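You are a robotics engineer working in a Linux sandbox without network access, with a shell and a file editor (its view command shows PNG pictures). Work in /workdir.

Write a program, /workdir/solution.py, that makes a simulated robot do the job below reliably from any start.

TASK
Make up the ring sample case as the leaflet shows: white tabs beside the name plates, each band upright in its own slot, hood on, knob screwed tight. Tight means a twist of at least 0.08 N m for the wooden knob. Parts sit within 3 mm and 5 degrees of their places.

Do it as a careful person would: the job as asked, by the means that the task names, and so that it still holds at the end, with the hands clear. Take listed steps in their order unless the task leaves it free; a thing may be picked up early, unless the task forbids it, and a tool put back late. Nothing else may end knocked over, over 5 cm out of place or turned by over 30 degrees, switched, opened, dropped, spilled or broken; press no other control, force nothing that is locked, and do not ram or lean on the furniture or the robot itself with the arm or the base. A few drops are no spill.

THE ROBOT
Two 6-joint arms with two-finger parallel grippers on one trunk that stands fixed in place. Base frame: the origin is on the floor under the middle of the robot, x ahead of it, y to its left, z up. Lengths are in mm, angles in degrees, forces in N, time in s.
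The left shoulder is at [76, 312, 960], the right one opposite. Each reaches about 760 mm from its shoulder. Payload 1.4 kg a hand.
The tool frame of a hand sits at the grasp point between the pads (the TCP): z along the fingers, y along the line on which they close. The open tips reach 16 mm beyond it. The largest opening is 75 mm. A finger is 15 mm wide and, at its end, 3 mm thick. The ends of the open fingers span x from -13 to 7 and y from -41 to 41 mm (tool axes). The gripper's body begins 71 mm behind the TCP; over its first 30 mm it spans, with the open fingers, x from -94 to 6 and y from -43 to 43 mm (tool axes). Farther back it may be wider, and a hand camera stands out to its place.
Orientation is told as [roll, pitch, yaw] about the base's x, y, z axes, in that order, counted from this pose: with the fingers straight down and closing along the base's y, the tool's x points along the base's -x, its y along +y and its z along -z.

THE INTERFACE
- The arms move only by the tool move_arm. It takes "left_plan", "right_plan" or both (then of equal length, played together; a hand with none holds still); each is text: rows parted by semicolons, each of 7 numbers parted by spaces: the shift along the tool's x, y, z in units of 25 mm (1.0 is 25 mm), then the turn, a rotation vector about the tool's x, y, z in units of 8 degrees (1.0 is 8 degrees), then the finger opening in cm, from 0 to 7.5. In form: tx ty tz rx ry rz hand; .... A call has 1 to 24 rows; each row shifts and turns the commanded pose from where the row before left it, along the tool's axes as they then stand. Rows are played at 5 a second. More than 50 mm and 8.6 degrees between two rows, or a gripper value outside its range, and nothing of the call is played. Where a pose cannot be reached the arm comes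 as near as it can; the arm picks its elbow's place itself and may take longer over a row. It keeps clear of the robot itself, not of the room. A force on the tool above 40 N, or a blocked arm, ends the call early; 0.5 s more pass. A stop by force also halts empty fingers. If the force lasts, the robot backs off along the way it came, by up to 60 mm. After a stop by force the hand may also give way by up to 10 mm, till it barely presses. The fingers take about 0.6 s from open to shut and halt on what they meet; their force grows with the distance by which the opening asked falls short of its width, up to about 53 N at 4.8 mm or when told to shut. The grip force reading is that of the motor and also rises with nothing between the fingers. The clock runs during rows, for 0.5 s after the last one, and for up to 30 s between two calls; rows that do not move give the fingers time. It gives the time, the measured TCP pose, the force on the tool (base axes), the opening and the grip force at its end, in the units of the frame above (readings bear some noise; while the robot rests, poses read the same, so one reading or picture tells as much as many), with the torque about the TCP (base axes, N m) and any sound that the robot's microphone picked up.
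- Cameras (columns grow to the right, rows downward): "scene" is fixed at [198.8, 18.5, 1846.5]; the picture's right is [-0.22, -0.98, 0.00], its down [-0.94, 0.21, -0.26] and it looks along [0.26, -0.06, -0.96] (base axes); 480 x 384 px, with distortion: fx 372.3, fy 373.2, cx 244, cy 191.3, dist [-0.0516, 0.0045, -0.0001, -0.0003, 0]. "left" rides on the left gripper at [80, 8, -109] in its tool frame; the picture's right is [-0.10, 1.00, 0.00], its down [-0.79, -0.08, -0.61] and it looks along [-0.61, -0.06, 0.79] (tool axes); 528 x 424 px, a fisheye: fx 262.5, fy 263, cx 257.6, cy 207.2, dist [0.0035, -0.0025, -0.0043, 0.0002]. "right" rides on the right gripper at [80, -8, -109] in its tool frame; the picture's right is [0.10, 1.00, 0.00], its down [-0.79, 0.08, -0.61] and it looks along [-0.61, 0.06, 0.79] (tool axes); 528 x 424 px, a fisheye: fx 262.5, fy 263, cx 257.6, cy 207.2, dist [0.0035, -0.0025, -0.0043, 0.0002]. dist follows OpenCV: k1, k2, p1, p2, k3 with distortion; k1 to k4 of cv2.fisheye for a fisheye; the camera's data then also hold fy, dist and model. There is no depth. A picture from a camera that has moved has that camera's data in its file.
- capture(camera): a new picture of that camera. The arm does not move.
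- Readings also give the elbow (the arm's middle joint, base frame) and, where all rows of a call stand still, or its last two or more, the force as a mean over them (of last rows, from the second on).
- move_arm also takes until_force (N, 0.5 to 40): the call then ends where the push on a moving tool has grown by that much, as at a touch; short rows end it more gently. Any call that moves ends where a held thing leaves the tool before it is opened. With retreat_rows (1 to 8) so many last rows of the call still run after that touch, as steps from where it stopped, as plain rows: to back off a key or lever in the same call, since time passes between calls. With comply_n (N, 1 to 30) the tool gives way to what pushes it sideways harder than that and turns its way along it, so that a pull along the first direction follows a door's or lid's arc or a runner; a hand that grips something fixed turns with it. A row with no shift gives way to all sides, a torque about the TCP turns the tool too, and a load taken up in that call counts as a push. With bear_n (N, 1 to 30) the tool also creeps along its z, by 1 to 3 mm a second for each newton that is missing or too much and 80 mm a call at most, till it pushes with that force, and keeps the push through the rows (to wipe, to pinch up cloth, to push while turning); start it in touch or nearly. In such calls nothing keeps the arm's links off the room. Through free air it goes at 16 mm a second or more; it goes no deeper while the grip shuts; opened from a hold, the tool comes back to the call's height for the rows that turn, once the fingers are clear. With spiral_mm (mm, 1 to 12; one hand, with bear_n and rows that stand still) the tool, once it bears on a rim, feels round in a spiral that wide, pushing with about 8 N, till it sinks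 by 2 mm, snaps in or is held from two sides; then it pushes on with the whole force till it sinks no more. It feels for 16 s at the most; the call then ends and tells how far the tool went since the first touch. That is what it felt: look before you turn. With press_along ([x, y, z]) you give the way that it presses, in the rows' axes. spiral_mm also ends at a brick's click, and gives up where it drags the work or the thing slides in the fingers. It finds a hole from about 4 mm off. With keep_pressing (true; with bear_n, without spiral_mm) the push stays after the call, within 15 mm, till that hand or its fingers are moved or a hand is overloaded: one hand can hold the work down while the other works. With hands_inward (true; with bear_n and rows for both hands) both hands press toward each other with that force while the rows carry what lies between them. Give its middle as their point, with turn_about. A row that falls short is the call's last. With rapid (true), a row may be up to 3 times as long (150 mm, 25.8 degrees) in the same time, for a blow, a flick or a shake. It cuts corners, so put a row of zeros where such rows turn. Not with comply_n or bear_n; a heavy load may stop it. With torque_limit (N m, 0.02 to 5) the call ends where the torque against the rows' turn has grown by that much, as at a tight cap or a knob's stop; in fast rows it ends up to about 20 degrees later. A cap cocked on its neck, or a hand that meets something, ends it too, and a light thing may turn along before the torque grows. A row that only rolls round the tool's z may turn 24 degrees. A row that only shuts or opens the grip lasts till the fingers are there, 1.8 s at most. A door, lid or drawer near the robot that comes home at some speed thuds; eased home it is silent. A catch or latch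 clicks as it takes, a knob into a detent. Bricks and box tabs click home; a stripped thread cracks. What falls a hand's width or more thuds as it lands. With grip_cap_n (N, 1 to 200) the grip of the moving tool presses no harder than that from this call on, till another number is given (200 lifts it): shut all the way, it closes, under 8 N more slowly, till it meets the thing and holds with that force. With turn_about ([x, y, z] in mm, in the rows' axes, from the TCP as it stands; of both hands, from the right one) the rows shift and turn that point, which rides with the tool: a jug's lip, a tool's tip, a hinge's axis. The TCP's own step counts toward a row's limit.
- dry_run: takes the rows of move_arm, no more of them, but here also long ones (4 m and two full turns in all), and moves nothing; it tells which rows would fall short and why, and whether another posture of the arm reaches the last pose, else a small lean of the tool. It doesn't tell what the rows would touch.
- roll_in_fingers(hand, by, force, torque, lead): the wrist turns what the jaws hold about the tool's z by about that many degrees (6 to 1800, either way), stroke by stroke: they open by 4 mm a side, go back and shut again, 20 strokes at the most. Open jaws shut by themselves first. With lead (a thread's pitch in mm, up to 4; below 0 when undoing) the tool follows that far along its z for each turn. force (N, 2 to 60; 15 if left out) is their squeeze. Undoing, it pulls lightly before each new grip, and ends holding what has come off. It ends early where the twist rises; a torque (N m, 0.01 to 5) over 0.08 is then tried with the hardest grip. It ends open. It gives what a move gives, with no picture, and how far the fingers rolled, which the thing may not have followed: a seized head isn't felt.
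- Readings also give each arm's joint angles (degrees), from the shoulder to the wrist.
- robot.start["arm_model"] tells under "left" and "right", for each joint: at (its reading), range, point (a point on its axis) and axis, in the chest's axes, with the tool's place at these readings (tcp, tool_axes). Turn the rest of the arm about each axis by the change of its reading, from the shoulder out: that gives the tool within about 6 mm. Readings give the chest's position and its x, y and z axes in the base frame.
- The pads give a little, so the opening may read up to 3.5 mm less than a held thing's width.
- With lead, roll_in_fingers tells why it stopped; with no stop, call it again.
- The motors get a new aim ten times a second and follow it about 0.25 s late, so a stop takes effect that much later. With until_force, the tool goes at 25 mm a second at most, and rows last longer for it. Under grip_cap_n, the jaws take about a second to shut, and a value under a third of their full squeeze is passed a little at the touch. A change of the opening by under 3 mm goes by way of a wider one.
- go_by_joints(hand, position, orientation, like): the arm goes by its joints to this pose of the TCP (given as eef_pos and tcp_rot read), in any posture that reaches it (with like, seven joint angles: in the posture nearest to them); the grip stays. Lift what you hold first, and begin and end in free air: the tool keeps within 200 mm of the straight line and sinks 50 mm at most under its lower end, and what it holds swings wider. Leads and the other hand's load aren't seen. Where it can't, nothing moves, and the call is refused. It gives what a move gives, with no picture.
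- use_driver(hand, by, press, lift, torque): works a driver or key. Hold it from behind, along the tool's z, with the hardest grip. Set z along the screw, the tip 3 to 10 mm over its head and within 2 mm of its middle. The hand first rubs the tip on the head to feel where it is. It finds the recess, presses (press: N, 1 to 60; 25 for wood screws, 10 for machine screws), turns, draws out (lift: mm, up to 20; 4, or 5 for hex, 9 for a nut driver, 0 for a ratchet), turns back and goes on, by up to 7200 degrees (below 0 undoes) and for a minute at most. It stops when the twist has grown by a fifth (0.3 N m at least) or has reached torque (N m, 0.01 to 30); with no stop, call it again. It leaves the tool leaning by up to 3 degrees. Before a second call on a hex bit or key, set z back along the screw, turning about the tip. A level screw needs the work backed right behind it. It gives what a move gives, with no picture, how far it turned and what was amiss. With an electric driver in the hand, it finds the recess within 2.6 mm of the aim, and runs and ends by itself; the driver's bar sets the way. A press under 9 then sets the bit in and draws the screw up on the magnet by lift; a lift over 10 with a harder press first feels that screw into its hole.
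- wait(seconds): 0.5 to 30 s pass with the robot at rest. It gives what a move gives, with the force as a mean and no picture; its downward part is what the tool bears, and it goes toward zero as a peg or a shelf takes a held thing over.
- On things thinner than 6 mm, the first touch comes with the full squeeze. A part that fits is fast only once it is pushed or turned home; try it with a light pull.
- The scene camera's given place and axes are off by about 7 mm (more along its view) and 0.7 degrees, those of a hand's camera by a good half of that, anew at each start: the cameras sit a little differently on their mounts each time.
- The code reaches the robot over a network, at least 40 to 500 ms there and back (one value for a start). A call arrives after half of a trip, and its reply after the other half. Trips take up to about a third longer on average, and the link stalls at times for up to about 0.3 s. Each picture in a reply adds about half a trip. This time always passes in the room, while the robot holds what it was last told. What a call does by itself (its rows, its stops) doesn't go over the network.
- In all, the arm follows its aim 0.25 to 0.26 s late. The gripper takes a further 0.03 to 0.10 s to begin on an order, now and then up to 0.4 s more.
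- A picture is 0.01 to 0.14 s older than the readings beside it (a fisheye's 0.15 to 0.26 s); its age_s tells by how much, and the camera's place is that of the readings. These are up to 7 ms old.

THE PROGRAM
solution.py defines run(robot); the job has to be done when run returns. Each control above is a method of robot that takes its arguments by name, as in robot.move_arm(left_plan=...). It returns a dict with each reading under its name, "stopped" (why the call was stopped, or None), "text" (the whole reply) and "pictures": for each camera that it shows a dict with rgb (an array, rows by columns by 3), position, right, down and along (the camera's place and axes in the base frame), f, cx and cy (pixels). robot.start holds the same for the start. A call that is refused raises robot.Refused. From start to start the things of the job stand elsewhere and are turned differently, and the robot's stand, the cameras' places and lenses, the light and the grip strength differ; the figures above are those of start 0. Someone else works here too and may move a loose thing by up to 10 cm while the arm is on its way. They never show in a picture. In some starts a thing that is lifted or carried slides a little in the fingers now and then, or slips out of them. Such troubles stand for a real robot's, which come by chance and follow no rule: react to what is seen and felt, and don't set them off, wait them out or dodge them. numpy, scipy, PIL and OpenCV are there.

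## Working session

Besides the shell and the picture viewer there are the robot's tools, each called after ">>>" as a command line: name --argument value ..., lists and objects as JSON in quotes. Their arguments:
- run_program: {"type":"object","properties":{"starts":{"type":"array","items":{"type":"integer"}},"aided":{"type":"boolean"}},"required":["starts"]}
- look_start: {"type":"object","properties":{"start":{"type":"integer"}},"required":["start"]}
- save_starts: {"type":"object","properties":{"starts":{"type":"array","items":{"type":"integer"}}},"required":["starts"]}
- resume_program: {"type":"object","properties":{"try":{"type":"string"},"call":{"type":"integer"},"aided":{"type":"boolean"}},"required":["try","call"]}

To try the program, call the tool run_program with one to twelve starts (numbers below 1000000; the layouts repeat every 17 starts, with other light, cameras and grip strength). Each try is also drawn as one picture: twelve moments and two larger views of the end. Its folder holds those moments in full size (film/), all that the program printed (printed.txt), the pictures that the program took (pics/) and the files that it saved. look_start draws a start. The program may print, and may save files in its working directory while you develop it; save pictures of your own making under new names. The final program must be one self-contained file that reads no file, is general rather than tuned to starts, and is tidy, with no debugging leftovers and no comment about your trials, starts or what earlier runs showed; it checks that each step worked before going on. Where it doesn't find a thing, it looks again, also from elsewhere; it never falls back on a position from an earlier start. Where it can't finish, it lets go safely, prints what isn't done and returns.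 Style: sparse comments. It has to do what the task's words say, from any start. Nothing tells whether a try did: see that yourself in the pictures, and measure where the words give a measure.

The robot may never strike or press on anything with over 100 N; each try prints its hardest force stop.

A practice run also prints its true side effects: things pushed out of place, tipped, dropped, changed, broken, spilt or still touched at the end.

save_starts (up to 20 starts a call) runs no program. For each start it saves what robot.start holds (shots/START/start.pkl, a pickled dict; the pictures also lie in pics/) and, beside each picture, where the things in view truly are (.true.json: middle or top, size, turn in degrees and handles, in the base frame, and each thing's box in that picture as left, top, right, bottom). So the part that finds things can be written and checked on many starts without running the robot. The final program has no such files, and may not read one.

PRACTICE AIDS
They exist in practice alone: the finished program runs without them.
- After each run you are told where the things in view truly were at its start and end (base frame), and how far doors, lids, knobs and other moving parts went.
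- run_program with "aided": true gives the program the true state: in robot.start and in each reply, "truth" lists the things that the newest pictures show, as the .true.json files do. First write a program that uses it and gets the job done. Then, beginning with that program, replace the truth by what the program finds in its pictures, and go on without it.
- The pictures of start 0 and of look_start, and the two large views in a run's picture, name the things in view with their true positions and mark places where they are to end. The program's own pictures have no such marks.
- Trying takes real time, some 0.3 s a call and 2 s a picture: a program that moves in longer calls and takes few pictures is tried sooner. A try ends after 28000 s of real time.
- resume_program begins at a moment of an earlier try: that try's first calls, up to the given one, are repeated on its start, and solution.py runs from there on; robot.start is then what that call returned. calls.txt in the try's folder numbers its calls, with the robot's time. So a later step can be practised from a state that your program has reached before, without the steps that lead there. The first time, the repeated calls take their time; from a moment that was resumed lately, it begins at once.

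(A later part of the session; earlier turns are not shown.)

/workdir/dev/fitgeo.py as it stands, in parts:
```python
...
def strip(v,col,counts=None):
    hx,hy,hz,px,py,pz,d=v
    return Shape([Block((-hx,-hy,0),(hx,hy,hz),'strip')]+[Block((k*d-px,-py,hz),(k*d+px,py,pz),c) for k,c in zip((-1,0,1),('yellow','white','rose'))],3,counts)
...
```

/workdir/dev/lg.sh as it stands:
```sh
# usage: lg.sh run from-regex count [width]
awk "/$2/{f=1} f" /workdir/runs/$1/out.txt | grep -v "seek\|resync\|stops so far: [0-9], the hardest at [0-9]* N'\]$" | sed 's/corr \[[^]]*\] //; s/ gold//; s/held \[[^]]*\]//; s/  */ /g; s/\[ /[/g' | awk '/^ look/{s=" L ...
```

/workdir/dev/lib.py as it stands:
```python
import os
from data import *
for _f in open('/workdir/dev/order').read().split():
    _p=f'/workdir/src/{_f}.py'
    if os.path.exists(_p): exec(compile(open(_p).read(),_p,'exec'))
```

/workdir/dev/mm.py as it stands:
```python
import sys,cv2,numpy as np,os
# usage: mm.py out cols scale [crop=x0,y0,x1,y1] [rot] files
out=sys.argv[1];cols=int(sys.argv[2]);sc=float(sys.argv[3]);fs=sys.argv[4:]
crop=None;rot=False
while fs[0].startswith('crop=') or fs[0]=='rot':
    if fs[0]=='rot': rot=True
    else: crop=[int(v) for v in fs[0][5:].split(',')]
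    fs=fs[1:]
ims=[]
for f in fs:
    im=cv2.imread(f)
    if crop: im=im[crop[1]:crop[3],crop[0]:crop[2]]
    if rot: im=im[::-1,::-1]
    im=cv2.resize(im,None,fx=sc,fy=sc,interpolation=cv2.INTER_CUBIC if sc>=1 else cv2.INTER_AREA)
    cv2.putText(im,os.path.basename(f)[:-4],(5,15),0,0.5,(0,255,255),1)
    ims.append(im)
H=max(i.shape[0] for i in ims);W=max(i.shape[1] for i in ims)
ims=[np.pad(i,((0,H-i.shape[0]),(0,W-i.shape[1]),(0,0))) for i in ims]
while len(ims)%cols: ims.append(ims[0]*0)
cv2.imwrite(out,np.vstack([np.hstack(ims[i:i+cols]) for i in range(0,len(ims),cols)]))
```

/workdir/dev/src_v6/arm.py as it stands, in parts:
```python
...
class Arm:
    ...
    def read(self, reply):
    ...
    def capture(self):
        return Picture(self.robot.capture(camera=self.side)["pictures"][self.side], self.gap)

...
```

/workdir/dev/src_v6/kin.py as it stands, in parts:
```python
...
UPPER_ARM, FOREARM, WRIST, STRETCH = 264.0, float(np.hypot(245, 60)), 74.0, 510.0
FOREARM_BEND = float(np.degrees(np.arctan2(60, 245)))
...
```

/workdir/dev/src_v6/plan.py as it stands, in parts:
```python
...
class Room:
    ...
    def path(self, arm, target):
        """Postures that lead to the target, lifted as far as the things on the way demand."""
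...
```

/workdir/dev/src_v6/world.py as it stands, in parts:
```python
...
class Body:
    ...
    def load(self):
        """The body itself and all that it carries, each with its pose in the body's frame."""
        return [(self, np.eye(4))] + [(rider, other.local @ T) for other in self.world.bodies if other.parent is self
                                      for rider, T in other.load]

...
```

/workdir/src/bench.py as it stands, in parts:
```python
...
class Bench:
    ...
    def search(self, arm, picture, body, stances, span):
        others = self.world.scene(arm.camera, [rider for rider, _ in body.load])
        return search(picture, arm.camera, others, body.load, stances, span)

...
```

```bash
cd /workdir/dev; cat >> w21.py <<'E'
A=np.array(nud)
for lo,hi in ((0,28),(28,31),(31,34),(34,37),(37,40),(40,44),(44,50),(50,60)):
    k=(A[:,1]>=lo)&(A[:,1]<hi);print(lo,hi,k.sum(),np.percentile(A[k,2],[50,90]),A[k,3].std().round(1),A[k,4:].std(0))
for q2 in (32,35,38,41): print(q2,np.sqrt(UPPER_ARM**2+FOREARM**2+2*UPPER_ARM*FOREARM*np.cos(np.radians(q2-FOREARM_BEND))))
E
python w21.py 030 031 034 | tail -12; sh lg.sh 034_start154 '===== white gold plate' 60 190
```

```text
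0 28 11 [ 3.12 11.03] 6.9 [0.18 1.13 2.56 1.63 0.14 0.16]
28 31 195 [1.81 5.73] 4.3 [0.06 0.59 1.23 0.67 0.12 0.09]
31 34 817 [1.23 3.68] 3.7 [0.06 0.45 0.86 0.5  0.18 0.09]
34 37 241 [1.8  3.93] 3.6 [0.06 0.45 0.7  0.44 0.15 0.08]
37 40 180 [1.19 3.44] 3.2 [0.08 0.32 0.52 0.37 0.14 0.09]
40 44 230 [1.05 3.31] 2.7 [0.07 0.3  0.45 0.3  0.14 0.09]
44 50 360 [0.73 1.97] 1.6 [0.05 0.18 0.24 0.23 0.11 0.07]
50 60 1606 [0.66 2.04] 1.5 [0.05 0.16 0.21 0.21 0.1  0.07]
32 509.71790630671705
35 507.4026112987842
38 504.7397612878169
41 501.73118433682896
===== white plate call 170 t 311 cpu 25
 plan right w 4 direct at [576.7 -327.2 760. ] rpy [0. -35. -86.1] lean -2.7 room 3.2 cpu 0
 L174r wplate:0.55 L177r wplate:0.41 grip 3.5 22.9 q [4.2 69.2 45.1 68.1 -34.3 -91.9]
 L184r wplate:0.63 gap 3.5 L187r gap 3.5 rel [0.7 -0.8 10.2 4.5 2.9 0.1]
 settle False 8 [0.2 0.9 -0.1 -0.5 -0.2 -0.1] -> [0.7 0.3 -1.6 -0.5 -0.4 -0.1]
 enc0 [0.1 -1.2 11.7 4.4 3. 0. ]
 enc1 [0.1 -0.6 10. 4.5 2.8 -0. ]
 L197r gap 3.5 rel [0.3 -0.7 10.2 4.5 2.9 0.1]
 # 199 move_arm ['the right tool went since the first touch: [0.0, -0.4, -2.1]']
 L201r gap 3.5 rel [-2.3 0.5 8.7 5.2 8.2 2. ]
 settle True 8 [-2.3 0.1 -6.8 -0.4 0.3 0.1] -> [-0.4 0.5 -0.9 -0.3 -0.4 -0. ]
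 L212r gap 3.5 rel [2.3 -0.9 10.6 4.4 2.7 -0.1]
 settle False 8 [-0. 2.1 -0.6 0. -0.6 0.1] -> [0.1 1.5 -0.8 0.1 -0.4 -0.1]
 L221r gap 3.5 rel [1.9 -1. 10.2 4.5 2.5 0. ]
 settle True 6 [0.1 1.8 -0.2 0.1 -0.4 -0.1] -> [-0.3 0.3 -0.5 -0.1 -0.3 -0.2]
 L228r gap 3.5 rel [0.7 -0.8 10.1 4.5 2.8 0.2]
 settle True 5 [0.2 0.6 -0.1 -0.1 -0.4 -0.2] -> [-0.1 -0.1 -0.5 -0.2 -0.3 -0.1]
 enc0 [0. -0.3 10.5 4.8 2.8 0.1]
 enc1 [0. -0.2 9.5 4.9 2.8 -0. ]
 L235r gap 3.5 rel [0.3 0.5 10.1 5. 3.2 0.1]
 # 237 move_arm ['the right tool went since the first touch: [0.1, 0.2, -1.5]']
 L239r gap 3.5 rel [-1.9 0.5 9. 6. 8.1 2.1]
 settle True 4 [0.1 1. -1.3 -0.2 -0. 0.1] -> [-0.3 0.1 -0.4 -0.5 0.1 0.2]
 L246r gap 3.5 rel [1.5 0.2 11.1 5.7 4.1 0. ]
 settle False 8 [-0.9 1.7 -1. -1. -0.2 -0.1] -> [0.4 0.8 -1.6 -1.2 -0.4 -0.5]
 L255r gap 3.5 rel [1. -1.5 11.5 5.5 4.7 0.6]
 settle False 8 [0.5 1.7 -1.4 -1.4 -0.7 -0.6] -> [-0.1 0.6 -0.8 -1.6 -0.7 -0.3]
 L264r gap 3.5 rel [0.3 -0.6 10.9 5.5 5. 0.1]
 settle False 8 [-0.3 1. -0.7 -1.8 -0.8 -0.2] -> [0.1 0.2 -1.1 -1.9 -0.8 -0.4]
 enc0 [-0.6 -0.8 11.2 5.6 5.2 0.3]
 enc1 [-1. -0.6 10.7 5.9 4.1 -0.1]
 L274r wplate:0.60 gap 3.5 rel [0.2 -0.4 11.3 5.9 4.7 -0.1]
 # 276 move_arm ['the right tool went since the first touch: [0.0, -0.1, -1.4]']
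 L278r gap 3.5 rel [-2.8 0.8 10.2 6.3 10.4 1.5]
 settle False 8 [-0.9 2.5 -0.6 -0.1 -0.1 0. ] -> [-2.8 -2.5 -4. -0.9 0.5 -0. ]
 L289r wplate:0.40 gap 3.5 rel [-0.1 2.6 14.9 7.3 4.7 -0. ]
 settle False 8 [-2.9 -0.3 -4.8 -1.1 0.2 -0. ] -> [-1. -1. -5. -2.1 -0.7 -0.7]
 L298r wplate:0.40 gap 3.5 rel [-2.5 0.2 14.6 6.5 6.3 0.5]
 settle False 8 [-0.7 -1.7 -4.5 -2.5 -1. -0.7] -> [-1.7 -2.2 -5. -2.6 -0.6 -0.6]
 L307r wplate:0.40 gap 3.5 rel [-2.2 0.7 14.8 6.8 6.8 0.5]
 settle False 8 [-1.3 -1.3 -4.7 -2.8 -1. -0.7] -> [-1.7 -2.6 -4.5 -1.3 -0.1 -0.3]
 enc0 [-2.6 1.7 14.5 7.4 5.1 0.2]
 enc1 [-0.2 2.3 14.6 7.7 4.4 0.1]
 L317r wplate:0.40 gap 3.5 rel [0.5 2.6 15.4 7.6 4.3 -0. ]
 # 319 move_arm ['the right tool went since the first touch: [-0.2, 0.0, -1.5]']
 L321r wplate:0.43 gap 3.5 rel [-7.1 15.4 15.2 16.6 8.8 0.5]
 stop [424. 128. 740.] up [0. 0. 1.] rpy [0.6 -26.4 44.6]
 L325r wplate:0.63 gap 3.5 L327r wplate:0.55 gap 3.5 settle False 8 [-1.9 0.2 -4.9 -0.5 0.1 -0. ] -> [-2. -1.4 -5.2 -0.4 0.6 0. ]
 L344l L348l pose 2 [438.7 141.2 754.1] up [0. 0.1 -1. ] clarity 0.53 
 L351l pose 3 [434.1 134.6 754.5] up [-0. -0.1 -1. ] clarity 0.35 
 plan left w 4 direct at [434.1 134.6 754.5] rpy [-8.9 -21.3 42.1] lean -33.6 room 11.0 cpu 0
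 L354l wplate:0.28 L357l wplate:0.27 grip 3.5 23.9 q [-26.5 34.3 112.1 17.7 17.4 64.9]
 L366l gap 3.5 settle True 4 [1.5 0. 1.4 -0.4 -0.1 -0. ] -> [-0.5 0.6 -0.9 -0.4 0.3 -0.1]
 L372l wplate:0.40 gap 3.5 rel [1. -0.1 11. 0.1 0.4 -0. ]
 settle True 8 [-0. 1.2 -1.1 -0.4 0. 0. ] -> [-0.3 0.1 -1.2 -0.8 0.1 -0. ]
 enc0 [-0.2 0.4 11.1 0.3 0.7 0. ]
 enc1 [-0. -0.3 7.5 -0.2 -0.1 0.2]
 L382l wplate:0.30 gap 3.5 rel [0. 0.3 7.3 -0.3 -0.6 0.2]
 # 384 move_arm ['the left tool went since the first touch: [0.2, 0.0, 0.0]']
 L386l gap 3.5 rel [5.8 8.3 7.6 3.5 -3.7 0.2]
```

```bash
cd /workdir/dev; cat > w22.py <<'E'
from rp import *
import re,collections
S=collections.defaultdict(list)
for d in sorted(sum([glob.glob('/workdir/runs/%s_*'%r) for r in sys.argv[1:]],[])):
    if not os.path.exists(d+'/moves.pkl'): continue
    M=pickle.load(open(d+'/moves.pkl','rb'));cur=None;ep=[]
    for m in M+[dict(held=None,side='x')]:
        key=(m['held'],m['side']) if m['held'] else None
        if key!=cur:
            if ep: S[(cur[0].split()[-1]+'W'*('white gold plate' in cur[0]),int(np.digitize(ep[0],[36,45])))].append(len(ep))
            cur=key;ep=[]
        if key and m['kind']=='drive' and m['k'].get('push')==1.5: ep.append(m['x'][-1][2])
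for k in sorted(S): print(k,np.bincount(S[k],minlength=5)[1:])
E
python w22.py 030 031 034; sh lg.sh 034_start154 'look 386' 45 170
```

```text
('band', 0) [6 0 0 1]
('band', 1) [1 0 0 0]
('band', 2) [220  10   0   2]
('bar', 0) [3 0 0 0]
('bar', 1) [5 0 0 0]
('bar', 2) [76  3  0  0]
('hood', 0) [2 0 0 0]
('hood', 1) [3 0 0 0]
('hood', 2) [24  0  0  0]
('knob', 1) [2 0 0 0]
('knob', 2) [26  0  0  1]
('plate', 1) [1 0 1 0]
('plate', 2) [55  2  1  3]
('plateW', 0) [0 0 1 1]
('plateW', 1) [1 0 0 0]
('plateW', 2) [28  1  0  5]
 L386l gap 3.5 rel [5.8 8.3 7.6 3.5 -3.7 0.2]
 L390l wplate:0.44 gap 3.5 rel [0.4 -0.9 10. -0.2 -0.7 -0.1]
 enc0 [-0.2 0.1 10.1 0.1 -0.5 0. ]
 enc1 [-0.9 -0.3 6.9 -0.1 -0.2 0. ]
 enc1 [-0.9 -0.4 6.5 -0.1 -0.2 0. ]
 L394l wplate:0.48 gap 3.5 rel [-0.3 -0.5 7.2 -0.1 -0.3 0. ]
 # 396 move_arm ['the left tool went since the first touch: [0.3, 0.1, -0.2]']
 L398l gap 3.5 rel [3.8 5.4 7.1 3.2 -3. -0.4]
 L402l wplate:0.30 gap 3.5 rel [-0.7 -0.1 8.4 -0.1 -1.7 -0.2]
 settle False 8 [0.4 -1.6 1.8 1.7 0.2 0.2] -> [-0.5 0.1 1.9 1.9 0.3 0. ]
 L411l wplate:0.35 gap 3.5 rel [1.2 0.5 8. -0.1 -1.7 -0.1]
 settle False 8 [-0.6 0.2 2.1 1.7 0.1 0.1] -> [-0. -0.8 -0.9 1.3 0.1 0. ]
 enc0 [-0.1 0.1 11. -0.1 -1.3 -0. ]
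 enc1 [-1.7 -0.8 6.1 -0.2 0.2 0.2]
 enc1 [-2.5 -0.6 5.1 -0.2 0.2 0.3]
 L422l wplate:0.35 gap 3.5 rel [-1.6 -1. 5.7 -0.2 0.2 0.3]
 # 424 move_arm ['the left tool went since the first touch: [0.2, 0.1, 0.0]']
 L426l gap 3.5 rel [2.1 4.3 5.6 3.1 -2.5 -0.2]
 L432l wplate:0.49 gap 3.5 rel [-1.7 -0.9 9.5 -0.3 -1.9 -0.1]
 settle False 8 [1.2 -2.6 0.5 1.9 0.1 0.1] -> [-0.1 -0.5 0.3 2.4 0.4 0. ]
 L441l wplate:0.23 gap 3.5 rel [1. -0. 9.2 -0.1 -2.5 0. ]
 settle False 8 [0. -0.4 0.9 2.4 0.3 -0. ] -> [0.6 -0.5 1.6 2.3 0.3 0.1]
 enc0 [0.7 -0.5 8.4 -0.1 -2.3 -0.1]
 enc1 [-2.5 -1.7 4.7 -0.4 0.2 0.2]
 enc1 [-2.4 -1.7 4. -0.5 0.2 0.3]
 L452l wplate:0.31 gap 3.5 rel [-2.2 -1.4 4.8 -0.4 0.2 0.3]
 # 454 move_arm ['the left tool went since the first touch: [0.2, 0.1, -1.2]']
 L456l gap 3.5 rel [0.9 1.9 3.6 1.9 -2.6 -0.3]
 L460l wplate:0.38 rel [-0.3 -0.6 -0.6 -1.3 -0.8 1.3]
 L463l L467l pose 2 [530.2 56. 773.9] up [0. 0. -1.] clarity 0.43 
 L470l pose 3 [530. 56.3 774. ] up [0. 0. -1.] clarity 0.49 
 plan left w 4 direct at [530. 56.3 774. ] rpy [0. -20. -71.9] lean -6.0 room 9.5 cpu 0
 L473l wplate:0.33 rel [5.1 0.5 6.9 -0. -0.4 6.8]
 L476l wplate:0.22 rel [4.9 0.5 6.9 -0. -0.4 6.8]
 grip 3.1 23.2 q [-26.8 61.6 54.9 50.3 -13. -45.9]
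 L484l wplate:0.47 gap 3.1 L486l wplate:0.15 gap 3.1 rel [0.3 0.2 9.9 -0.1 -0.1 -0.3]
 enc0 [0.3 0.2 9.9 -0.1 -0.1 -0.3]
 enc1 [-1.3 0.2 5.4 -0.1 -0.1 0.3]
 enc1 [-0.2 -0.5 4.4 -0.1 -0.1 0.2]
 L489l wplate:0.19 gap 3.1 rel [0.4 -0.3 5.1 -0. -0.1 0. ]
 # 491 move_arm ['the left tool went since the first touch: [0.3, -0.3, -0.2]']
 L493l gap 3.1 rel [1.6 0.8 5.2 0.6 -1.6 -0. ]
 L497l gap 3.1 rel [-1.7 0.8 11.4 -0.1 2.4 0.3]
 settle False 8 [-0.7 -0.7 -1.6 -2.3 -0.6 -0.3] -> [-0.3 0.2 -2.2 -2.1 -0.6 0.4]
 enc0 [-0.8 0.1 12. -0.2 2.2 -0.4]
```

```bash
cd /workdir/dev; cat > w23.py <<'E'
import re,glob,sys,collections,numpy as np
S=collections.defaultdict(list)
def vec(l): return np.array(re.findall(r'-?\d+\.?\d*',l.split('[')[1]),float)
for d in sorted(sum([glob.glob('/workdir/runs/%s_*'%r) for r in sys.argv[1:]],[])):
    for sec in open(d+'/out.txt').read().split('===== ')[1:]:
        name=sec.split(' call')[0];L=sec.split('\n');first=True
        for i,l in enumerate(L):
            if 'grip ' in l: first=True
            if 'first touch' in l:
                try:
                    pre=[x for x in L[:i] if x.strip().startswith('rel')][-1];post=[x for x in L[i:i+5] if x.strip().startswith('rel')][0];nxt=[x for x in L[i:] if x.startswith(' look')][1]
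                except IndexError: continue
                ok='held' not in nxt;S[name.split()[-1]].append(ok)
                e0=[x for x in L[:i] if x.strip().startswith('enc0')][-1]
                if first and 'plate' in name: print(d[-3:],name[:6],sum('grip ' in x for x in L[:i]),re.search(r'rpy (\[.*?\])',[x for x in L[:i] if 'plan' in x][-1])[1],vec(e0)[:3],vec(pre),vec(post),ok)
                first=False
print({k:(sum(v),len(v)) for k,v in S.items()})
E
python w23.py 030 031 034 | sed 's/  */ /g'
```

```text
101 rose g 3 [ -8.3 1.7 -12.1] [-1.1 0.8 9.4] [-1.1 0.8 7.9 0.3 -0.5 -0.1] [-0.5 -0.1 7.9 -1. -1.2 -0. ] False
103 white 1 [ -0. -35. -86.] [-0.1 -0.4 11.4] [-0.7 -0.4 10.9 5. 2.8 0.1] [-7.5 9.8 10.8 14.5 7.9 1.1] False
106 yellow 1 [ -0. -30. 61.7] [-0.3 0.3 10.3] [ 1.6 0.5 7.7 0.5 -0.4 -0.1] [ 0.4 -0.3 6.9 0.2 0.8 0.6] False
107 rose g 1 [ -0. -10. -85.7] [ 1. -0.1 11. ] [1.3 0.5 9. 0.4 0.2 0.3] [ 1.5 -0.1 9.1 -1.5 1. 0.7] False
111 yellow 2 [ 0. -5. 96.6] [-1.6 0.2 11.1] [-3.5 -0.6 8.5 -0. 1.2 -0. ] [-5.1 -1.1 7.9 -1.1 4.3 0.4] False
108 rose g 1 [ 0. -40. -77.5] [-0.2 -0.3 10.5] [ 0. -0. 7.5 -0. -1. 0.1] [-3.1 0.6 -0.1 0.6 1.3 -0.1] True
110 rose g 1 [ -0. -10. 85.5] [-0.4 -0. 10.8] [-0.1 0.5 5.5 0.1 0.4 0.1] [ 3.7 -0.4 -0.3 -0.1 -0.9 0.2] True
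110 white 2 [-6.3 -1.1 83.1] [-0.6 0. 11.1] [-1. 0. 5.6 0.1 0.2 -0.2] [-0.5 -0.6 5. -0.7 -0.8 0. ] False
112 white 1 [ 0. 5. -92.] [-1.7 -3.8 21.3] [-1.4 -3.4 21.2 -1. 0.4 0.1] [-1.6 -4.6 21.1 -3.4 1. -0.7] False
115 white 1 [ -0. -30. 74.9] [ 0.8 -0. 10.9] [-0.1 0.3 4.5 -0.3 0. -0.2] [-0.2 0.8 4.2 0.6 1.7 -1.3] True
115 yellow 1 [ -0. -15. 74.9] [ 0.2 -0.2 10.7] [ 0.3 0.1 10.5 -0.1 -0.4 -0.1] [0.7 1. 9.4 1.7 1.7 0.1] False
117 white 1 [ 0. 0. 64.] [ 0.3 -0.1 10.3] [-2.9 -0.4 8. -0.4 -0.2 -0.2] [-3.2 -1.4 7.7 -2.8 1. 0.1] False
130 white 3 [ 0. 0. 69.4] [-0.1 0.2 10.5] [ 0.1 -0.2 8.1 0.1 0.2 0.4] [-0.6 1. 7.4 2. -4.1 -0. ] False
154 white 1 [ 0. -35. -86.1] [ 0.1 -1.2 11.7] [ 0.3 -0.7 10.2 4.5 2.9 0.1] [-2.3 0.5 8.7 5.2 8.2 2. ] False
154 white 2 [ -8.9 -21.3 42.1] [-0.2 0.4 11.1] [ 0. 0.3 7.3 -0.3 -0.6 0.2] [ 5.8 8.3 7.6 3.5 -3.7 0.2] False
154 white 3 [ 0. -20. -71.9] [0.3 0.2 9.9] [ 0.4 -0.3 5.1 -0. -0.1 0. ] [ 1.6 0.8 5.2 0.6 -1.6 -0. ] False
154 rose g 1 [ 0. -15. -86.] [-0.5 -0. 11.1] [-0.7 0.2 10.8 -0.1 0.4 0.1] [-1.6 0.8 10.5 1.4 2.3 0.6] False
159 rose g 1 [ -0. -40. -77.7] [ 1.7 0.3 10.2] [ 0.2 0.1 8.1 0.4 -0. -0.2] [-3.1 0.7 0.5 1.4 2.5 -0.6] True
164 rose g 1 [ 0. -25. 74.4] [ 0.1 -0. 10.2] [ 0.5 -0.8 7.5 0.1 -0.1 0.1] [-3.6 1.3 7.2 0.1 0.7 -0.3] False
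{'bar': (6, 9), 'plate': (6, 49), 'band': (16, 37), 'knob': (1, 4), 'hood': (2, 2)}
```

```bash
cd /workdir/dev; for r in 164 154 159; do sh lg.sh 034_start$r '===== rose gold plate' 16 150 | grep -v settle; done; cat > /workdir/solution.py <<'E'
import numpy as np
def run(robot):
    T={}
    for c in ('left','right','scene'):
        for x in robot.capture(camera=c)['truth']: T[x['name']]=x
    b=T['wooden case base'];a=np.radians(b['yaw']);R=np.array([[np.cos(a),np.sin(a),0],[-np.sin(a),np.cos(a),0],[0,0,1]])
    for n,x in T.items():
        if 'plate' in n: print(n,(R@(np.array(x['centre'])-b['centre'])-[-65.55,0,16]).round(1),x['tilt'],x['foot_top_z'])
E
```

```text
===== rose plate call 183 t 309 cpu 22
 plan right w 4 direct at [548.5 -242.6 760. ] rpy [0. -25. 74.4] lean -13.7 room 3.6 cpu 0
 L186r rplate:0.49 L189r rplate:0.44 grip 3.3 22.6 q [5.1 54.3 72.6 45.2 22.8 69.3]
 L195r rplate:0.43 gap 3.3 L199r gap 3.3 rel [-0. 0.6 9.6 0.2 -0.3 -0.3]
 enc0 [0.1 -0. 10.2 -0. -0.3 -0. ]
 enc1 [-0.2 -2. 7.4 0. -0.1 0.2]
 L207r gap 3.3 rel [0.5 -0.8 7.5 0.1 -0.1 0.1]
 # 209 move_arm ['the right tool went since the first touch: [-0.2, -0.2, -0.9]']
 L211r gap 3.3 rel [-3.6 1.3 7.2 0.1 0.7 -0.3]
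 L217r gap 3.3 rel [0.2 -1.4 10. -0.3 0.4 0.3]
 enc0 [-0.6 0.2 10.1 0. 0.5 0. ]
 enc1 [0.3 0.4 7.8 -0. 0.1 -0. ]
 L220r gap 3.3 rel [0.7 0.1 7.4 -0.1 -0. -0.1]
 # 222 move_arm ['the right tool went since the first touch: [0.2, -0.5, -0.2]']
 L224r gap 3.3 rel [-11.1 6. 8.5 2.7 8.5 1. ]
===== rose plate call 652 t 1321 cpu 95
 plan right w 4 direct at [580.9 -372.3 760. ] rpy [0. -15. -86.] lean -1.0 room 4.1 cpu 0
 grip 3.5 23.1 q [-8.1 71.7 37.6 69.9 -15.1 -80.5]
 L669r rplate:0.52 gap 3.1 L672r rplate:0.52 gap 3.1 rel [-0.5 0.2 11. -0.2 0.5 0.1]
 enc0 [-0.5 -0. 11.1 -0.3 0.2 0.1]
 enc1 [-0.1 0.4 11.1 0. 0.2 0.1]
 L682r rplate:0.58 gap 3.1 rel [-0.7 0.2 10.8 -0.1 0.4 0.1]
 # 684 move_arm ['the right tool went since the first touch: [-0.2, -0.2, -0.4]']
 L686r rplate:0.43 gap 3.1 rel [-1.6 0.8 10.5 1.4 2.3 0.6]
 L689r rplate:0.39 gap 3.1 rel [1.1 0.7 10.6 -0. 0.4 0.1]
 L698r rplate:0.40 gap 3.1 rel [0.7 -0.1 10.7 -0.3 0.8 0.1]
 enc0 [0.5 -0.2 11.1 -0.3 0.8 0. ]
===== rose plate call 194 t 362 cpu 26
 plan left w 4 direct at [499.1 -167.9 760. ] rpy [-0. -40. -77.7] lean 0.8 room 3.0 cpu 0
 L198l rplate:0.58 L202l rplate:0.61 grip 3.5 21.9 q [-42.9 77.2 33.1 34.2 -21.2 -29.4]
 L217l gap 3.5 rel [-0.2 -0.2 11.5 0.3 0.2 -0.3]
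 enc0 [1.7 0.3 10.2 0.4 -0.3 -0.4]
 enc1 [0.8 0.4 7.4 0.3 -0.1 -0.2]
 L227l gap 3.5 rel [0.2 0.1 8.1 0.4 -0. -0.2]
 # 229 move_arm ['the left tool went since the first touch: [0.3, 0.1, -0.2]']
 L231l gap 3.5 rel [-3.1 0.7 0.5 1.4 2.5 -0.6]
 L235l rplate:0.72 rel [-0.1 -0. 0.9 -0.7 0.7 -0.4]
 L238l L241l L245l assign [('wrband', 58, 0), ('mrband', -58, 42), ('nrband', 0, -42), ('wyband', -58, -42), ('myband', 0, 0), ('nyband', 58, 42), ('w
===== wide rose band call 245 t 469 cpu 30
 plan left w 8.0 direct at [466.7 323.2 756. ] rpy [-0. 0. -88.2] lean -21.4 room 3.5 cpu 0
 L248l wrband:0.45 L251l wrband:0.48 grip 7.5 42.3 q [-3.3 42.7 95.3 42.3 1.2 -86.2]
```

>>> resume_program --try "034_start164" --call 207 --aided true

```text
start 164: the program ran to its end; ended at 352 s after 3 calls; force stops 0; side effects: sc plate rose is still touched; picture: runs/037_start164/film.png
truly, at the start (base frame, mm): wooden case base middle [417.0, 71.0, 750.0], turned -99.0 degrees; blue velvet bar middle [373.0, 305.0, 750.0], turned -90.0 degrees; rose gold name plate middle [542.0, -231.0, 760.0], turned -104.0 degrees; medium rose gold band middle [586.0, 347.0, 756.0], turned -88.0 degrees; wide rose gold band middle [548.0, 230.0, 756.0], turned -88.0 degrees; red velvet bar middle [313.0, 266.0, 750.0], turned -88.0 degrees; yellow gold name plate middle [565.0, -138.0, 760.0], turned -104.0 degrees; medium yellow gold band middle [546.0, 287.0, 756.0], turned -88.0 degrees; wide yellow gold band middle [502.0, 344.0, 756.0], turned -88.0 degrees; green velvet bar middle [430.0, 288.0, 750.0], turned 95.0 degrees; white gold name plate middle [554.0, -184.0, 760.0], turned -104.0 degrees; medium white gold band middle [506.0, 228.0, 756.0], turned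 -88.0 degrees; wide white gold band middle [588.0, 289.0, 756.0], turned -88.0 degrees; clear hood middle [393.0, -207.0, 768.0], turned -108.0 degrees; wooden knob middle [556.0, 76.0, 752.0], turned 126.0 degrees; slotted strip middle [554.0, -184.0, 747.0], turned -104.0 degrees
truly, at the end (base frame, mm): wooden case base middle [417.0, 71.0, 750.0], turned -99.0 degrees; blue velvet bar middle [368.0, 59.0, 762.0], turned -99.0 degrees; rose gold name plate middle [380.0, 140.0, 773.0], turned -99.0 degrees; narrow rose gold band middle [504.0, 286.0, 756.0], turned -88.0 degrees; medium rose gold band middle [586.0, 347.0, 756.0], turned -88.0 degrees; wide rose gold band middle [548.0, 230.0, 756.0], turned -88.0 degrees; red velvet bar middle [414.0, 51.0, 762.0], turned -99.0 degrees; yellow gold name plate middle [427.0, 135.0, 766.0], turned -99.0 degrees; narrow yellow gold band middle [590.0, 231.0, 756.0], turned -88.0 degrees; medium yellow gold band middle [546.0, 287.0, 756.0], turned -88.0 degrees; wide yellow gold band middle [502.0, 344.0, 756.0], turned -88.0 degrees; green velvet bar middle [460.0, 44.0, 762.0], turned -99.0 degrees; white gold name plate middle [473.0, 127.0, 766.0], turned -99.0 degrees; narrow white gold band middle [544.0, 345.0, 756.0], turned -88.0 degrees; medium white gold band middle [506.0, 228.0, 756.0], turned -88.0 degrees; wide white gold band middle [588.0, 289.0, 756.0], turned -88.0 degrees
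rose gold name plate [  3.2 -47.3   7. ] 2 [759.0, 788.0]
yellow gold name plate [ 0.8 -0.1  0. ] 0 [752.0, 780.0]
white gold name plate [ 1.5 46.6  0. ] 0 [752.0, 780.0]
```

>>> resume_program --try "034_start159" --call 227 --aided true

```text
start 159: the program ran to its end; ended at 423 s after 3 calls; force stops 0; side effects: sc plate rose is still touched; picture: runs/038_start159/film.png
truly, at the start (base frame, mm): wooden case base middle [360.0, 136.0, 750.0], turned 178.0 degrees; blue velvet bar middle [295.0, 299.0, 750.0], turned -48.0 degrees; rose gold name plate middle [498.0, -161.0, 760.0], turned -77.0 degrees; narrow rose gold band middle [420.0, 382.0, 756.0], turned -88.0 degrees; medium rose gold band middle [501.0, 443.0, 756.0], turned -88.0 degrees; wide rose gold band middle [464.0, 326.0, 756.0], turned -88.0 degrees; red velvet bar middle [251.0, 445.0, 750.0], turned -123.0 degrees; yellow gold name plate middle [477.0, -68.0, 760.0], turned -77.0 degrees; medium yellow gold band middle [462.0, 384.0, 756.0], turned -88.0 degrees; wide yellow gold band middle [417.0, 440.0, 756.0], turned -88.0 degrees; green velvet bar middle [411.0, 538.0, 750.0], turned 162.0 degrees; white gold name plate middle [488.0, -114.0, 760.0], turned -77.0 degrees; medium white gold band middle [422.0, 324.0, 756.0], turned -88.0 degrees; wide white gold band middle [504.0, 385.0, 756.0], turned -88.0 degrees; clear hood middle [303.0, -139.0, 768.0], turned -81.0 degrees; wooden knob middle [507.0, 19.0, 752.0], turned -134.0 degrees
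truly, at the end (base frame, mm): wooden case base middle [360.0, 136.0, 750.0], turned 178.0 degrees; blue velvet bar middle [344.0, 183.0, 762.0], turned 178.0 degrees; rose gold name plate middle [426.0, 181.0, 771.0], turned -1.0 degrees; narrow rose gold band middle [420.0, 382.0, 756.0], turned -88.0 degrees; medium rose gold band middle [501.0, 443.0, 756.0], turned -88.0 degrees; wide rose gold band middle [464.0, 326.0, 756.0], turned -88.0 degrees; red velvet bar middle [342.0, 136.0, 762.0], turned 178.0 degrees; yellow gold name plate middle [425.0, 134.0, 766.0], turned -1.0 degrees; narrow yellow gold band middle [506.0, 327.0, 756.0], turned -88.0 degrees; medium yellow gold band middle [462.0, 384.0, 756.0], turned -88.0 degrees; wide yellow gold band middle [417.0, 440.0, 756.0], turned -88.0 degrees; green velvet bar middle [341.0, 90.0, 762.0], turned 178.0 degrees; white gold name plate middle [424.0, 87.0, 766.0], turned 179.0 degrees; narrow white gold band middle [459.0, 442.0, 756.0], turned -88.0 degrees; medium white gold band middle [422.0, 324.0, 756.0], turned -88.0 degrees; wide white gold band middle [504.0, 385.0, 756.0], turned -88.0 degrees
rose gold name plate [  1.2 -47.3   5. ] 1 [757.0, 785.0]
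yellow gold name plate [ 0.5 -0.3  0. ] 0 [752.0, 780.0]
white gold name plate [-0.1 46.7  0. ] 0 [752.0, 780.0]
```

```bash
cd /workdir/dev; cat ../runs/037_*/printed.txt ../runs/038_*/printed.txt; python mm.py /tmp/m.png 4 2 crop=420,250,620,500 ../runs/034_start164/o0{186,189,195,207}.jpg ../runs/034_start159/o0{198,202,217,227}.jpg
```

```text
rose gold name plate [  3.2 -47.3   7. ] 2 [759.0, 788.0]
yellow gold name plate [ 0.8 -0.1  0. ] 0 [752.0, 780.0]
white gold name plate [ 1.5 46.6  0. ] 0 [752.0, 780.0]
rose gold name plate [  1.2 -47.3   5. ] 1 [757.0, 785.0]
yellow gold name plate [ 0.5 -0.3  0. ] 0 [752.0, 780.0]
white gold name plate [-0.1 46.7  0. ] 0 [752.0, 780.0]
```

View /tmp/m.png

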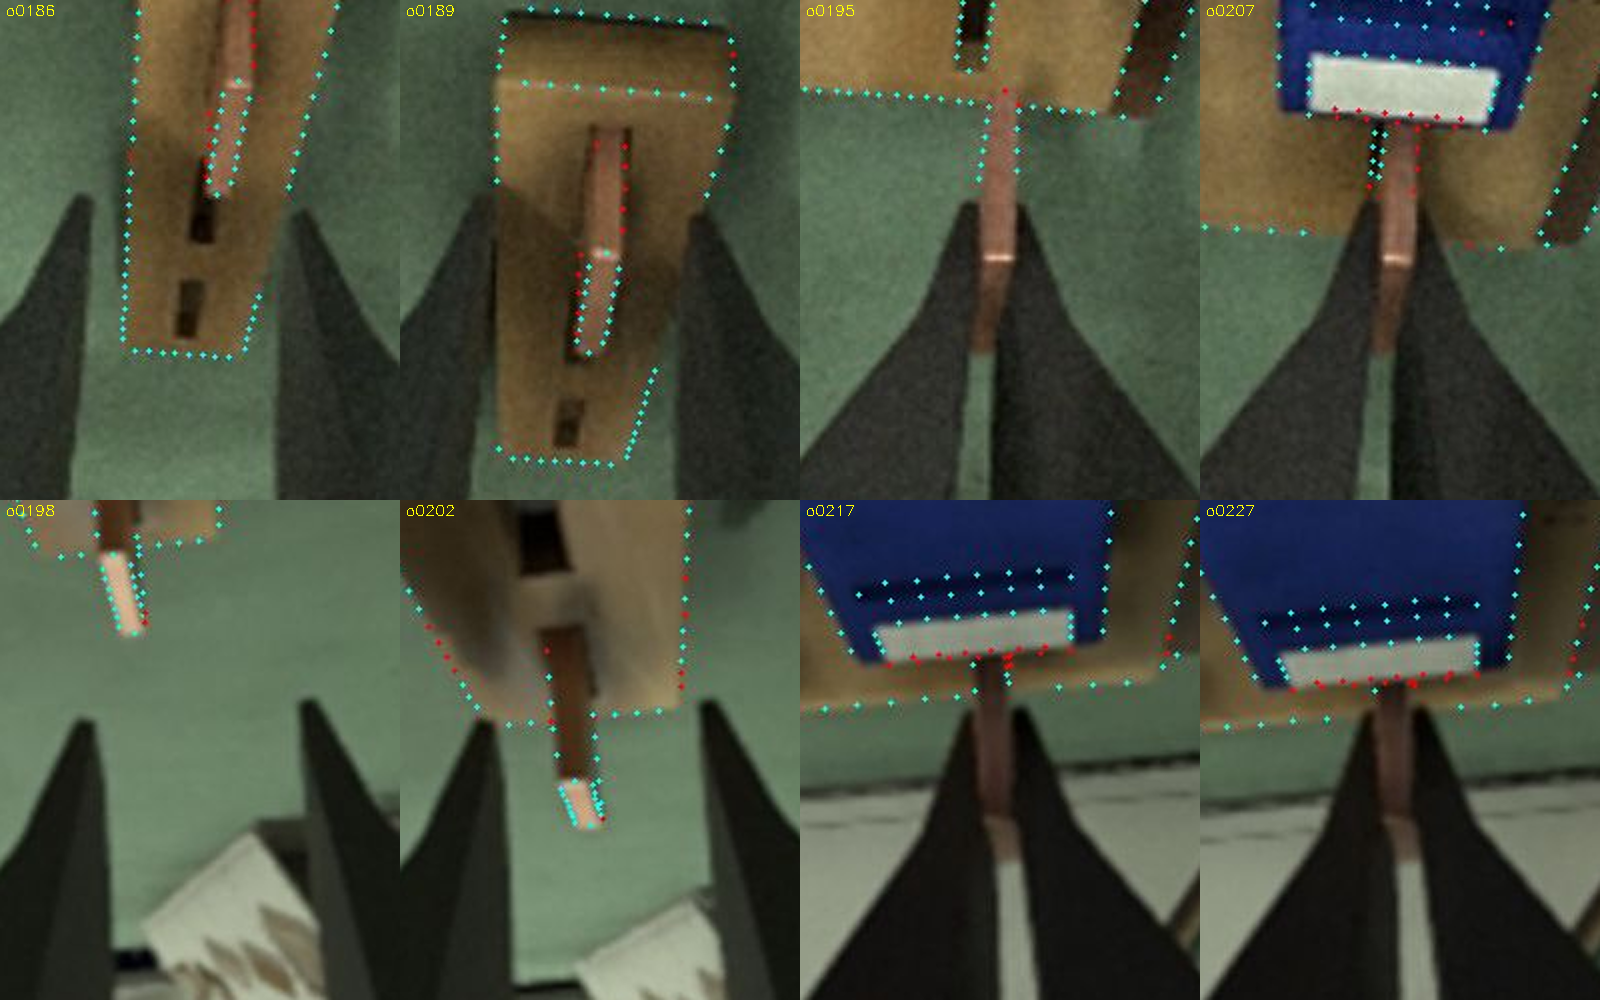

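```bash
cd /workdir/dev; cat > w24.py <<'E'
import re,glob,sys,collections,numpy as np
np.set_printoptions(precision=1,suppress=True,linewidth=200)
def vec(l): return np.array(re.findall(r'-?\d+\.?\d*',l.split('[')[1].split(']')[0]),float)
R=[]
for d in sorted(sum([glob.glob('/workdir/runs/%s_*'%r) for r in sys.argv[1:]],[])):
    for sec in open(d+'/out.txt').read().split('===== ')[1:]:
        name=sec.split(' call')[0]
        if 'plate' not in name or 'enc0' not in sec: continue
        pre,post=sec.split('enc0')[:2]
        if 'slipped' in pre or ' stop ' in pre: continue
        h=[vec(x) for x in pre.split('held')[1:]];ok='first touch' not in post
        pitch=vec(pre.split('rpy')[1])[1];R.append((ok,pitch,*h[-1][[0,2,4]]))
        if not ok or np.abs(h[-1][[0,2]]).max()>1.8: print(d[-3:],name[:4],pitch,[x[[0,2,4]] for x in h[:1]+h[-1:]],ok)
R=np.array(R)
for ok in (1,0): print(ok,(R[:,0]==ok).sum(),R[R[:,0]==ok].mean(0),R[R[:,0]==ok].std(0))
E
python w24.py 030 031 034 | sed 's/array//g; s/  */ /g'; cat ../src/cam.py | sed -n 1,81p; sed -n 1,50p ../src/grip.py
```

```text
103 whit -35.0 [([-2.5, -2.8, -5. ]), ([-2.3, -2.8, -4.9])] False
105 yell -0.0 [([-2.3, -0.7, -0.6]), ([-2.5, -0.6, -0.5])] True
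106 yell -30.0 [([0.6, 0.2, 1. ]), ([0.5, 0. , 0.9])] False
107 rose -10.0 [([1.3, 1.2, 0.6]), ([1.2, 1.2, 0.7])] False
108 rose -40.0 [([-0.2, -0.3, -2.1]), ([-0. , -0.3, -2.3])] False
110 rose -10.0 [([0.2, 0.2, 0.2]), ([ 0.4, 0.3, -0.1])] False
110 whit 0.0 [([-0.6, -0.9, 0.2]), ([-0.2, -1. , -0.1])] False
112 whit 5.0 [([-0.9, 0.2, 0.3]), ([-0.9, 0.2, 0.3])] False
115 whit -30.0 [([ 1.2, -0.3, -0.5]), ([ 1.2, -0.3, -0.3])] False
115 yell -15.0 [([-0.2, 0.1, 0.5]), ([-0.2, 0.1, 0.9])] False
117 whit 0.0 [([-0.3, 0. , 0.7]), ([-0.2, -0.1, -0.2])] False
154 whit -35.0 [([-1.1, -0.7, -2.5]), ([-1. , -0.6, -2.7])] False
154 rose -15.0 [([-2. , -1.5, -2.3]), ([-1.8, -1.4, -2.4])] False
159 rose -40.0 [([ 0.5, 0.5, -1.1]), ([ 0.8, 0.5, -1.4])] False
164 rose -25.0 [([-0.1, 0.8, 0.3]), ([-0.1, 0.8, 0.2])] False
1 60 [ 1. -14.3 -0.1 0.5 -0.3] [ 0. 12.3 0.6 0.5 0.9]
0 14 [ 0. -20. -0.2 -0.2 -0.8] [ 0. 15. 1. 1. 1.6]


# ---------------------------------------------------------------- pictures

class Picture:
    """One frame of a hand's camera, with its fisheye lens and the fingers' opening."""

    def __init__(self, data, gap):
        self.rgb, self.gap = np.asarray(data["rgb"], np.float32), gap
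        self.height, self.width = self.rgb.shape[:2]
        self.focal = np.array([data["f"], data["fy"]], float)
        self.centre = np.array([data["cx"], data["cy"]], float)
        self.dist = np.asarray(data["dist"], float)
        self.usable = np.zeros((self.height, self.width), np.uint8)
        self.usable[3:-3, 3:-3] = 1
        v, u = np.indices(self.usable.shape)
        self.usable[np.hypot(u - self.centre[0], v - self.centre[1]) > 1.02 * self.focal[0]] = 0

    def _radial(self, angle):
        k, a2 = self.dist, np.minimum(angle, 1.6) ** 2
        return 1 + a2 * (k[0] + a2 * (k[1] + a2 * (k[2] + a2 * k[3])))

    def project(self, P):
        """Pixels of points given in the camera's frame."""
        P = np.asarray(P, float)
        side = np.maximum(np.hypot(P[..., 0], P[..., 1]), 1e-9)
        angle = np.arctan2(side, P[..., 2])
        return P[..., :2] * (angle * self._radial(angle) / side)[..., None] * self.focal + self.centre

    def rays(self, pixels):
        xy = (np.asarray(pixels, float) - self.centre) / self.focal
        angle = seen = np.maximum(np.linalg.norm(xy, axis=-1), 1e-9)
        for _ in range(5):
            angle = seen / self._radial(angle)
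        return np.concatenate([xy * (np.sin(angle) / seen)[..., None], np.cos(angle)[..., None]], -1)

    def sample(self, pixels, image=None, how=cv2.INTER_LINEAR):
        image = self.rgb if image is None else image
        pixels = np.asarray(pixels, np.float32)
        flat = pixels.reshape(-1, 2)
        grid = np.pad(flat, ((0, 512 - len(flat) % 512), (0, 0))).reshape(-1, 512, 2)
        values = cv2.remap(image, grid, None, how, borderMode=cv2.BORDER_REPLICATE)
        return values.reshape((-1,) + image.shape[2:])[:len(flat)].reshape(pixels.shape[:-1] + image.shape[2:])

    def sees(self, pixels):
        return self.sample(pixels, self.usable, cv2.INTER_NEAREST) > 0

    def profiles(self, pixels, normals, reach):
        """Colours across edges, at half-pixel steps up to `reach` pixels to either side."""
        steps = np.arange(-2 * reach, 2 * reach + 1) / 2.0
        along = normals[:, ::-1] * [1, -1]
        grid = pixels[:, None, None] + steps[:, None, None] * normals[:, None, None] \
            + np.array([-1.2, 0, 1.2])[:, None] * along[:, None, None]
        return steps, self.sample(grid, how=cv2.INTER_CUBIC).mean(2)


def peaks(steps, response, count):
    """Offsets and heights of the strongest local maxima in each row."""
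    a, b, c = response[:, :-2], response[:, 1:-1], response[:, 2:]
    height = np.where((b > a) & (b >= c), b, 0)
    best = np.argsort(-height, axis=1)[:, :count]
    a, b, c, height = (np.take_along_axis(v, best, 1) for v in (a, b, c, height))
    fine = np.clip(0.5 * (a - c) / np.minimum(a - 2 * b + c, -1e-6), -0.5, 0.5)
    return steps[best + 1] + fine * (steps[1] - steps[0]), height


def slope(profile, blur=1.4):
    return 2 * ndimage.gaussian_filter1d(profile, blur, axis=1, order=1, mode="nearest")


def twist(x):
    return pose(x[:3], from_rotvec(x[3:]))


def edge_geometry(picture, P, tangents):
    """Pixels and unit normals of edge points, and the normal's pixel shift per mm of the point."""
    pixels = picture.project(P)
    J = np.stack([picture.project(P + 0.05 * e) - pixels for e in np.eye(3)], -1) / 0.05
    t = np.einsum("nij,nj->ni", J, tangents)
    normals = t[:, ::-1] * [1, -1] / np.maximum(np.linalg.norm(t, axis=1), 1e-9)[:, None]
    return pixels, normals, np.einsum("ni,nij->nj", normals, J)


# ----------------------------------------------------------------- gripper
# Outline of a finger as its camera sees it: tool x, distance from the pad, tool z.

FINGER_OUTLINE = np.array([[-48.65, 2.16, -33.53], [-17.1, -0.03, 1.02], [-3, -0.03, 16.81], [7.89, -0.03, 12.55],
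                           [7.89, 1.75, 12.55], [8.41, 6.31, -14.62], [7.79, 22.47, -51.63]])
PAD_OUTLINE = np.array([[-48.7, 0, -33.5], [-17, 0, 1], [-9, 0, 16.8], [4, 0, 16.8], [7.5, 0, 8], [8, 0, -15]])
TIP = 16.8
CAMERA_MOUNT = {"left": pose([80, 8, -110], from_rotvec([-28.42, -31.35, 91.79])),
                "right": pose([80, -8, -110], from_rotvec([-30.54, -27.70, 81.13]))}


def finger_edges(gap):
    points, tangents = [], []
    for side in (1, -1):
        outline = (FINGER_OUTLINE + [0, gap / 2, 0]) * [1, side, 1]
        for k, count in enumerate((11, 4, 2, 1, 6, 13)):
            if k > 2 or gap > 28:
                t = (np.arange(count)[:, None] + 1) / (count + 1)
                points.append(outline[k] + t * (outline[k + 1] - outline[k]))
                tangents.append(np.tile(side * (outline[k + 1] - outline[k]), (count, 1)))
    return np.vstack(points), np.vstack(tangents)


def finger_matches(picture, mount, reach):
    points, tangents = finger_edges(picture.gap)
    P = apply(inv(mount), points)
    pixels, normals, J = edge_geometry(picture, P, tangents @ mount[:3, :3])
    steps, profile = picture.profiles(pixels, normals, reach)
    green = profile[..., 1]
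    dark = np.median(picture.sample(pixels - 6 * normals)[:, 1])
    from_finger = np.roll(green, 4, axis=1) < 1.6 * dark + 10
    offset, height = peaks(steps, slope(green) * (0.1 + from_finger), 1)
    near = np.abs(steps - offset) < 1.3
    offset, height = peaks(steps, np.where(near, slope(green), -1.0), 1)
    return pixels, normals, np.hstack([J, np.radians(np.cross(P, J))]), offset[:, 0], height[:, 0]


def find_mount(side, pictures):
    """Where the camera sits on the hand, from the fingers' outline in its pictures."""
    mount = CAMERA_MOUNT[side]
    for span, step, width in ((9, 1.5, 3.0), (2, 0.5, 1.5)):
        line = np.arange(-span, span + 0.1, step)
        shifts = np.stack(np.meshgrid(line, line, 2 * line), -1).reshape(-1, 3)
        score = 0
        for picture in pictures:
            points, tangents = finger_edges(picture.gap)
            P = apply(inv(mount), points)
            normals = edge_geometry(picture, P, tangents @ mount[:3, :3])[1]
```

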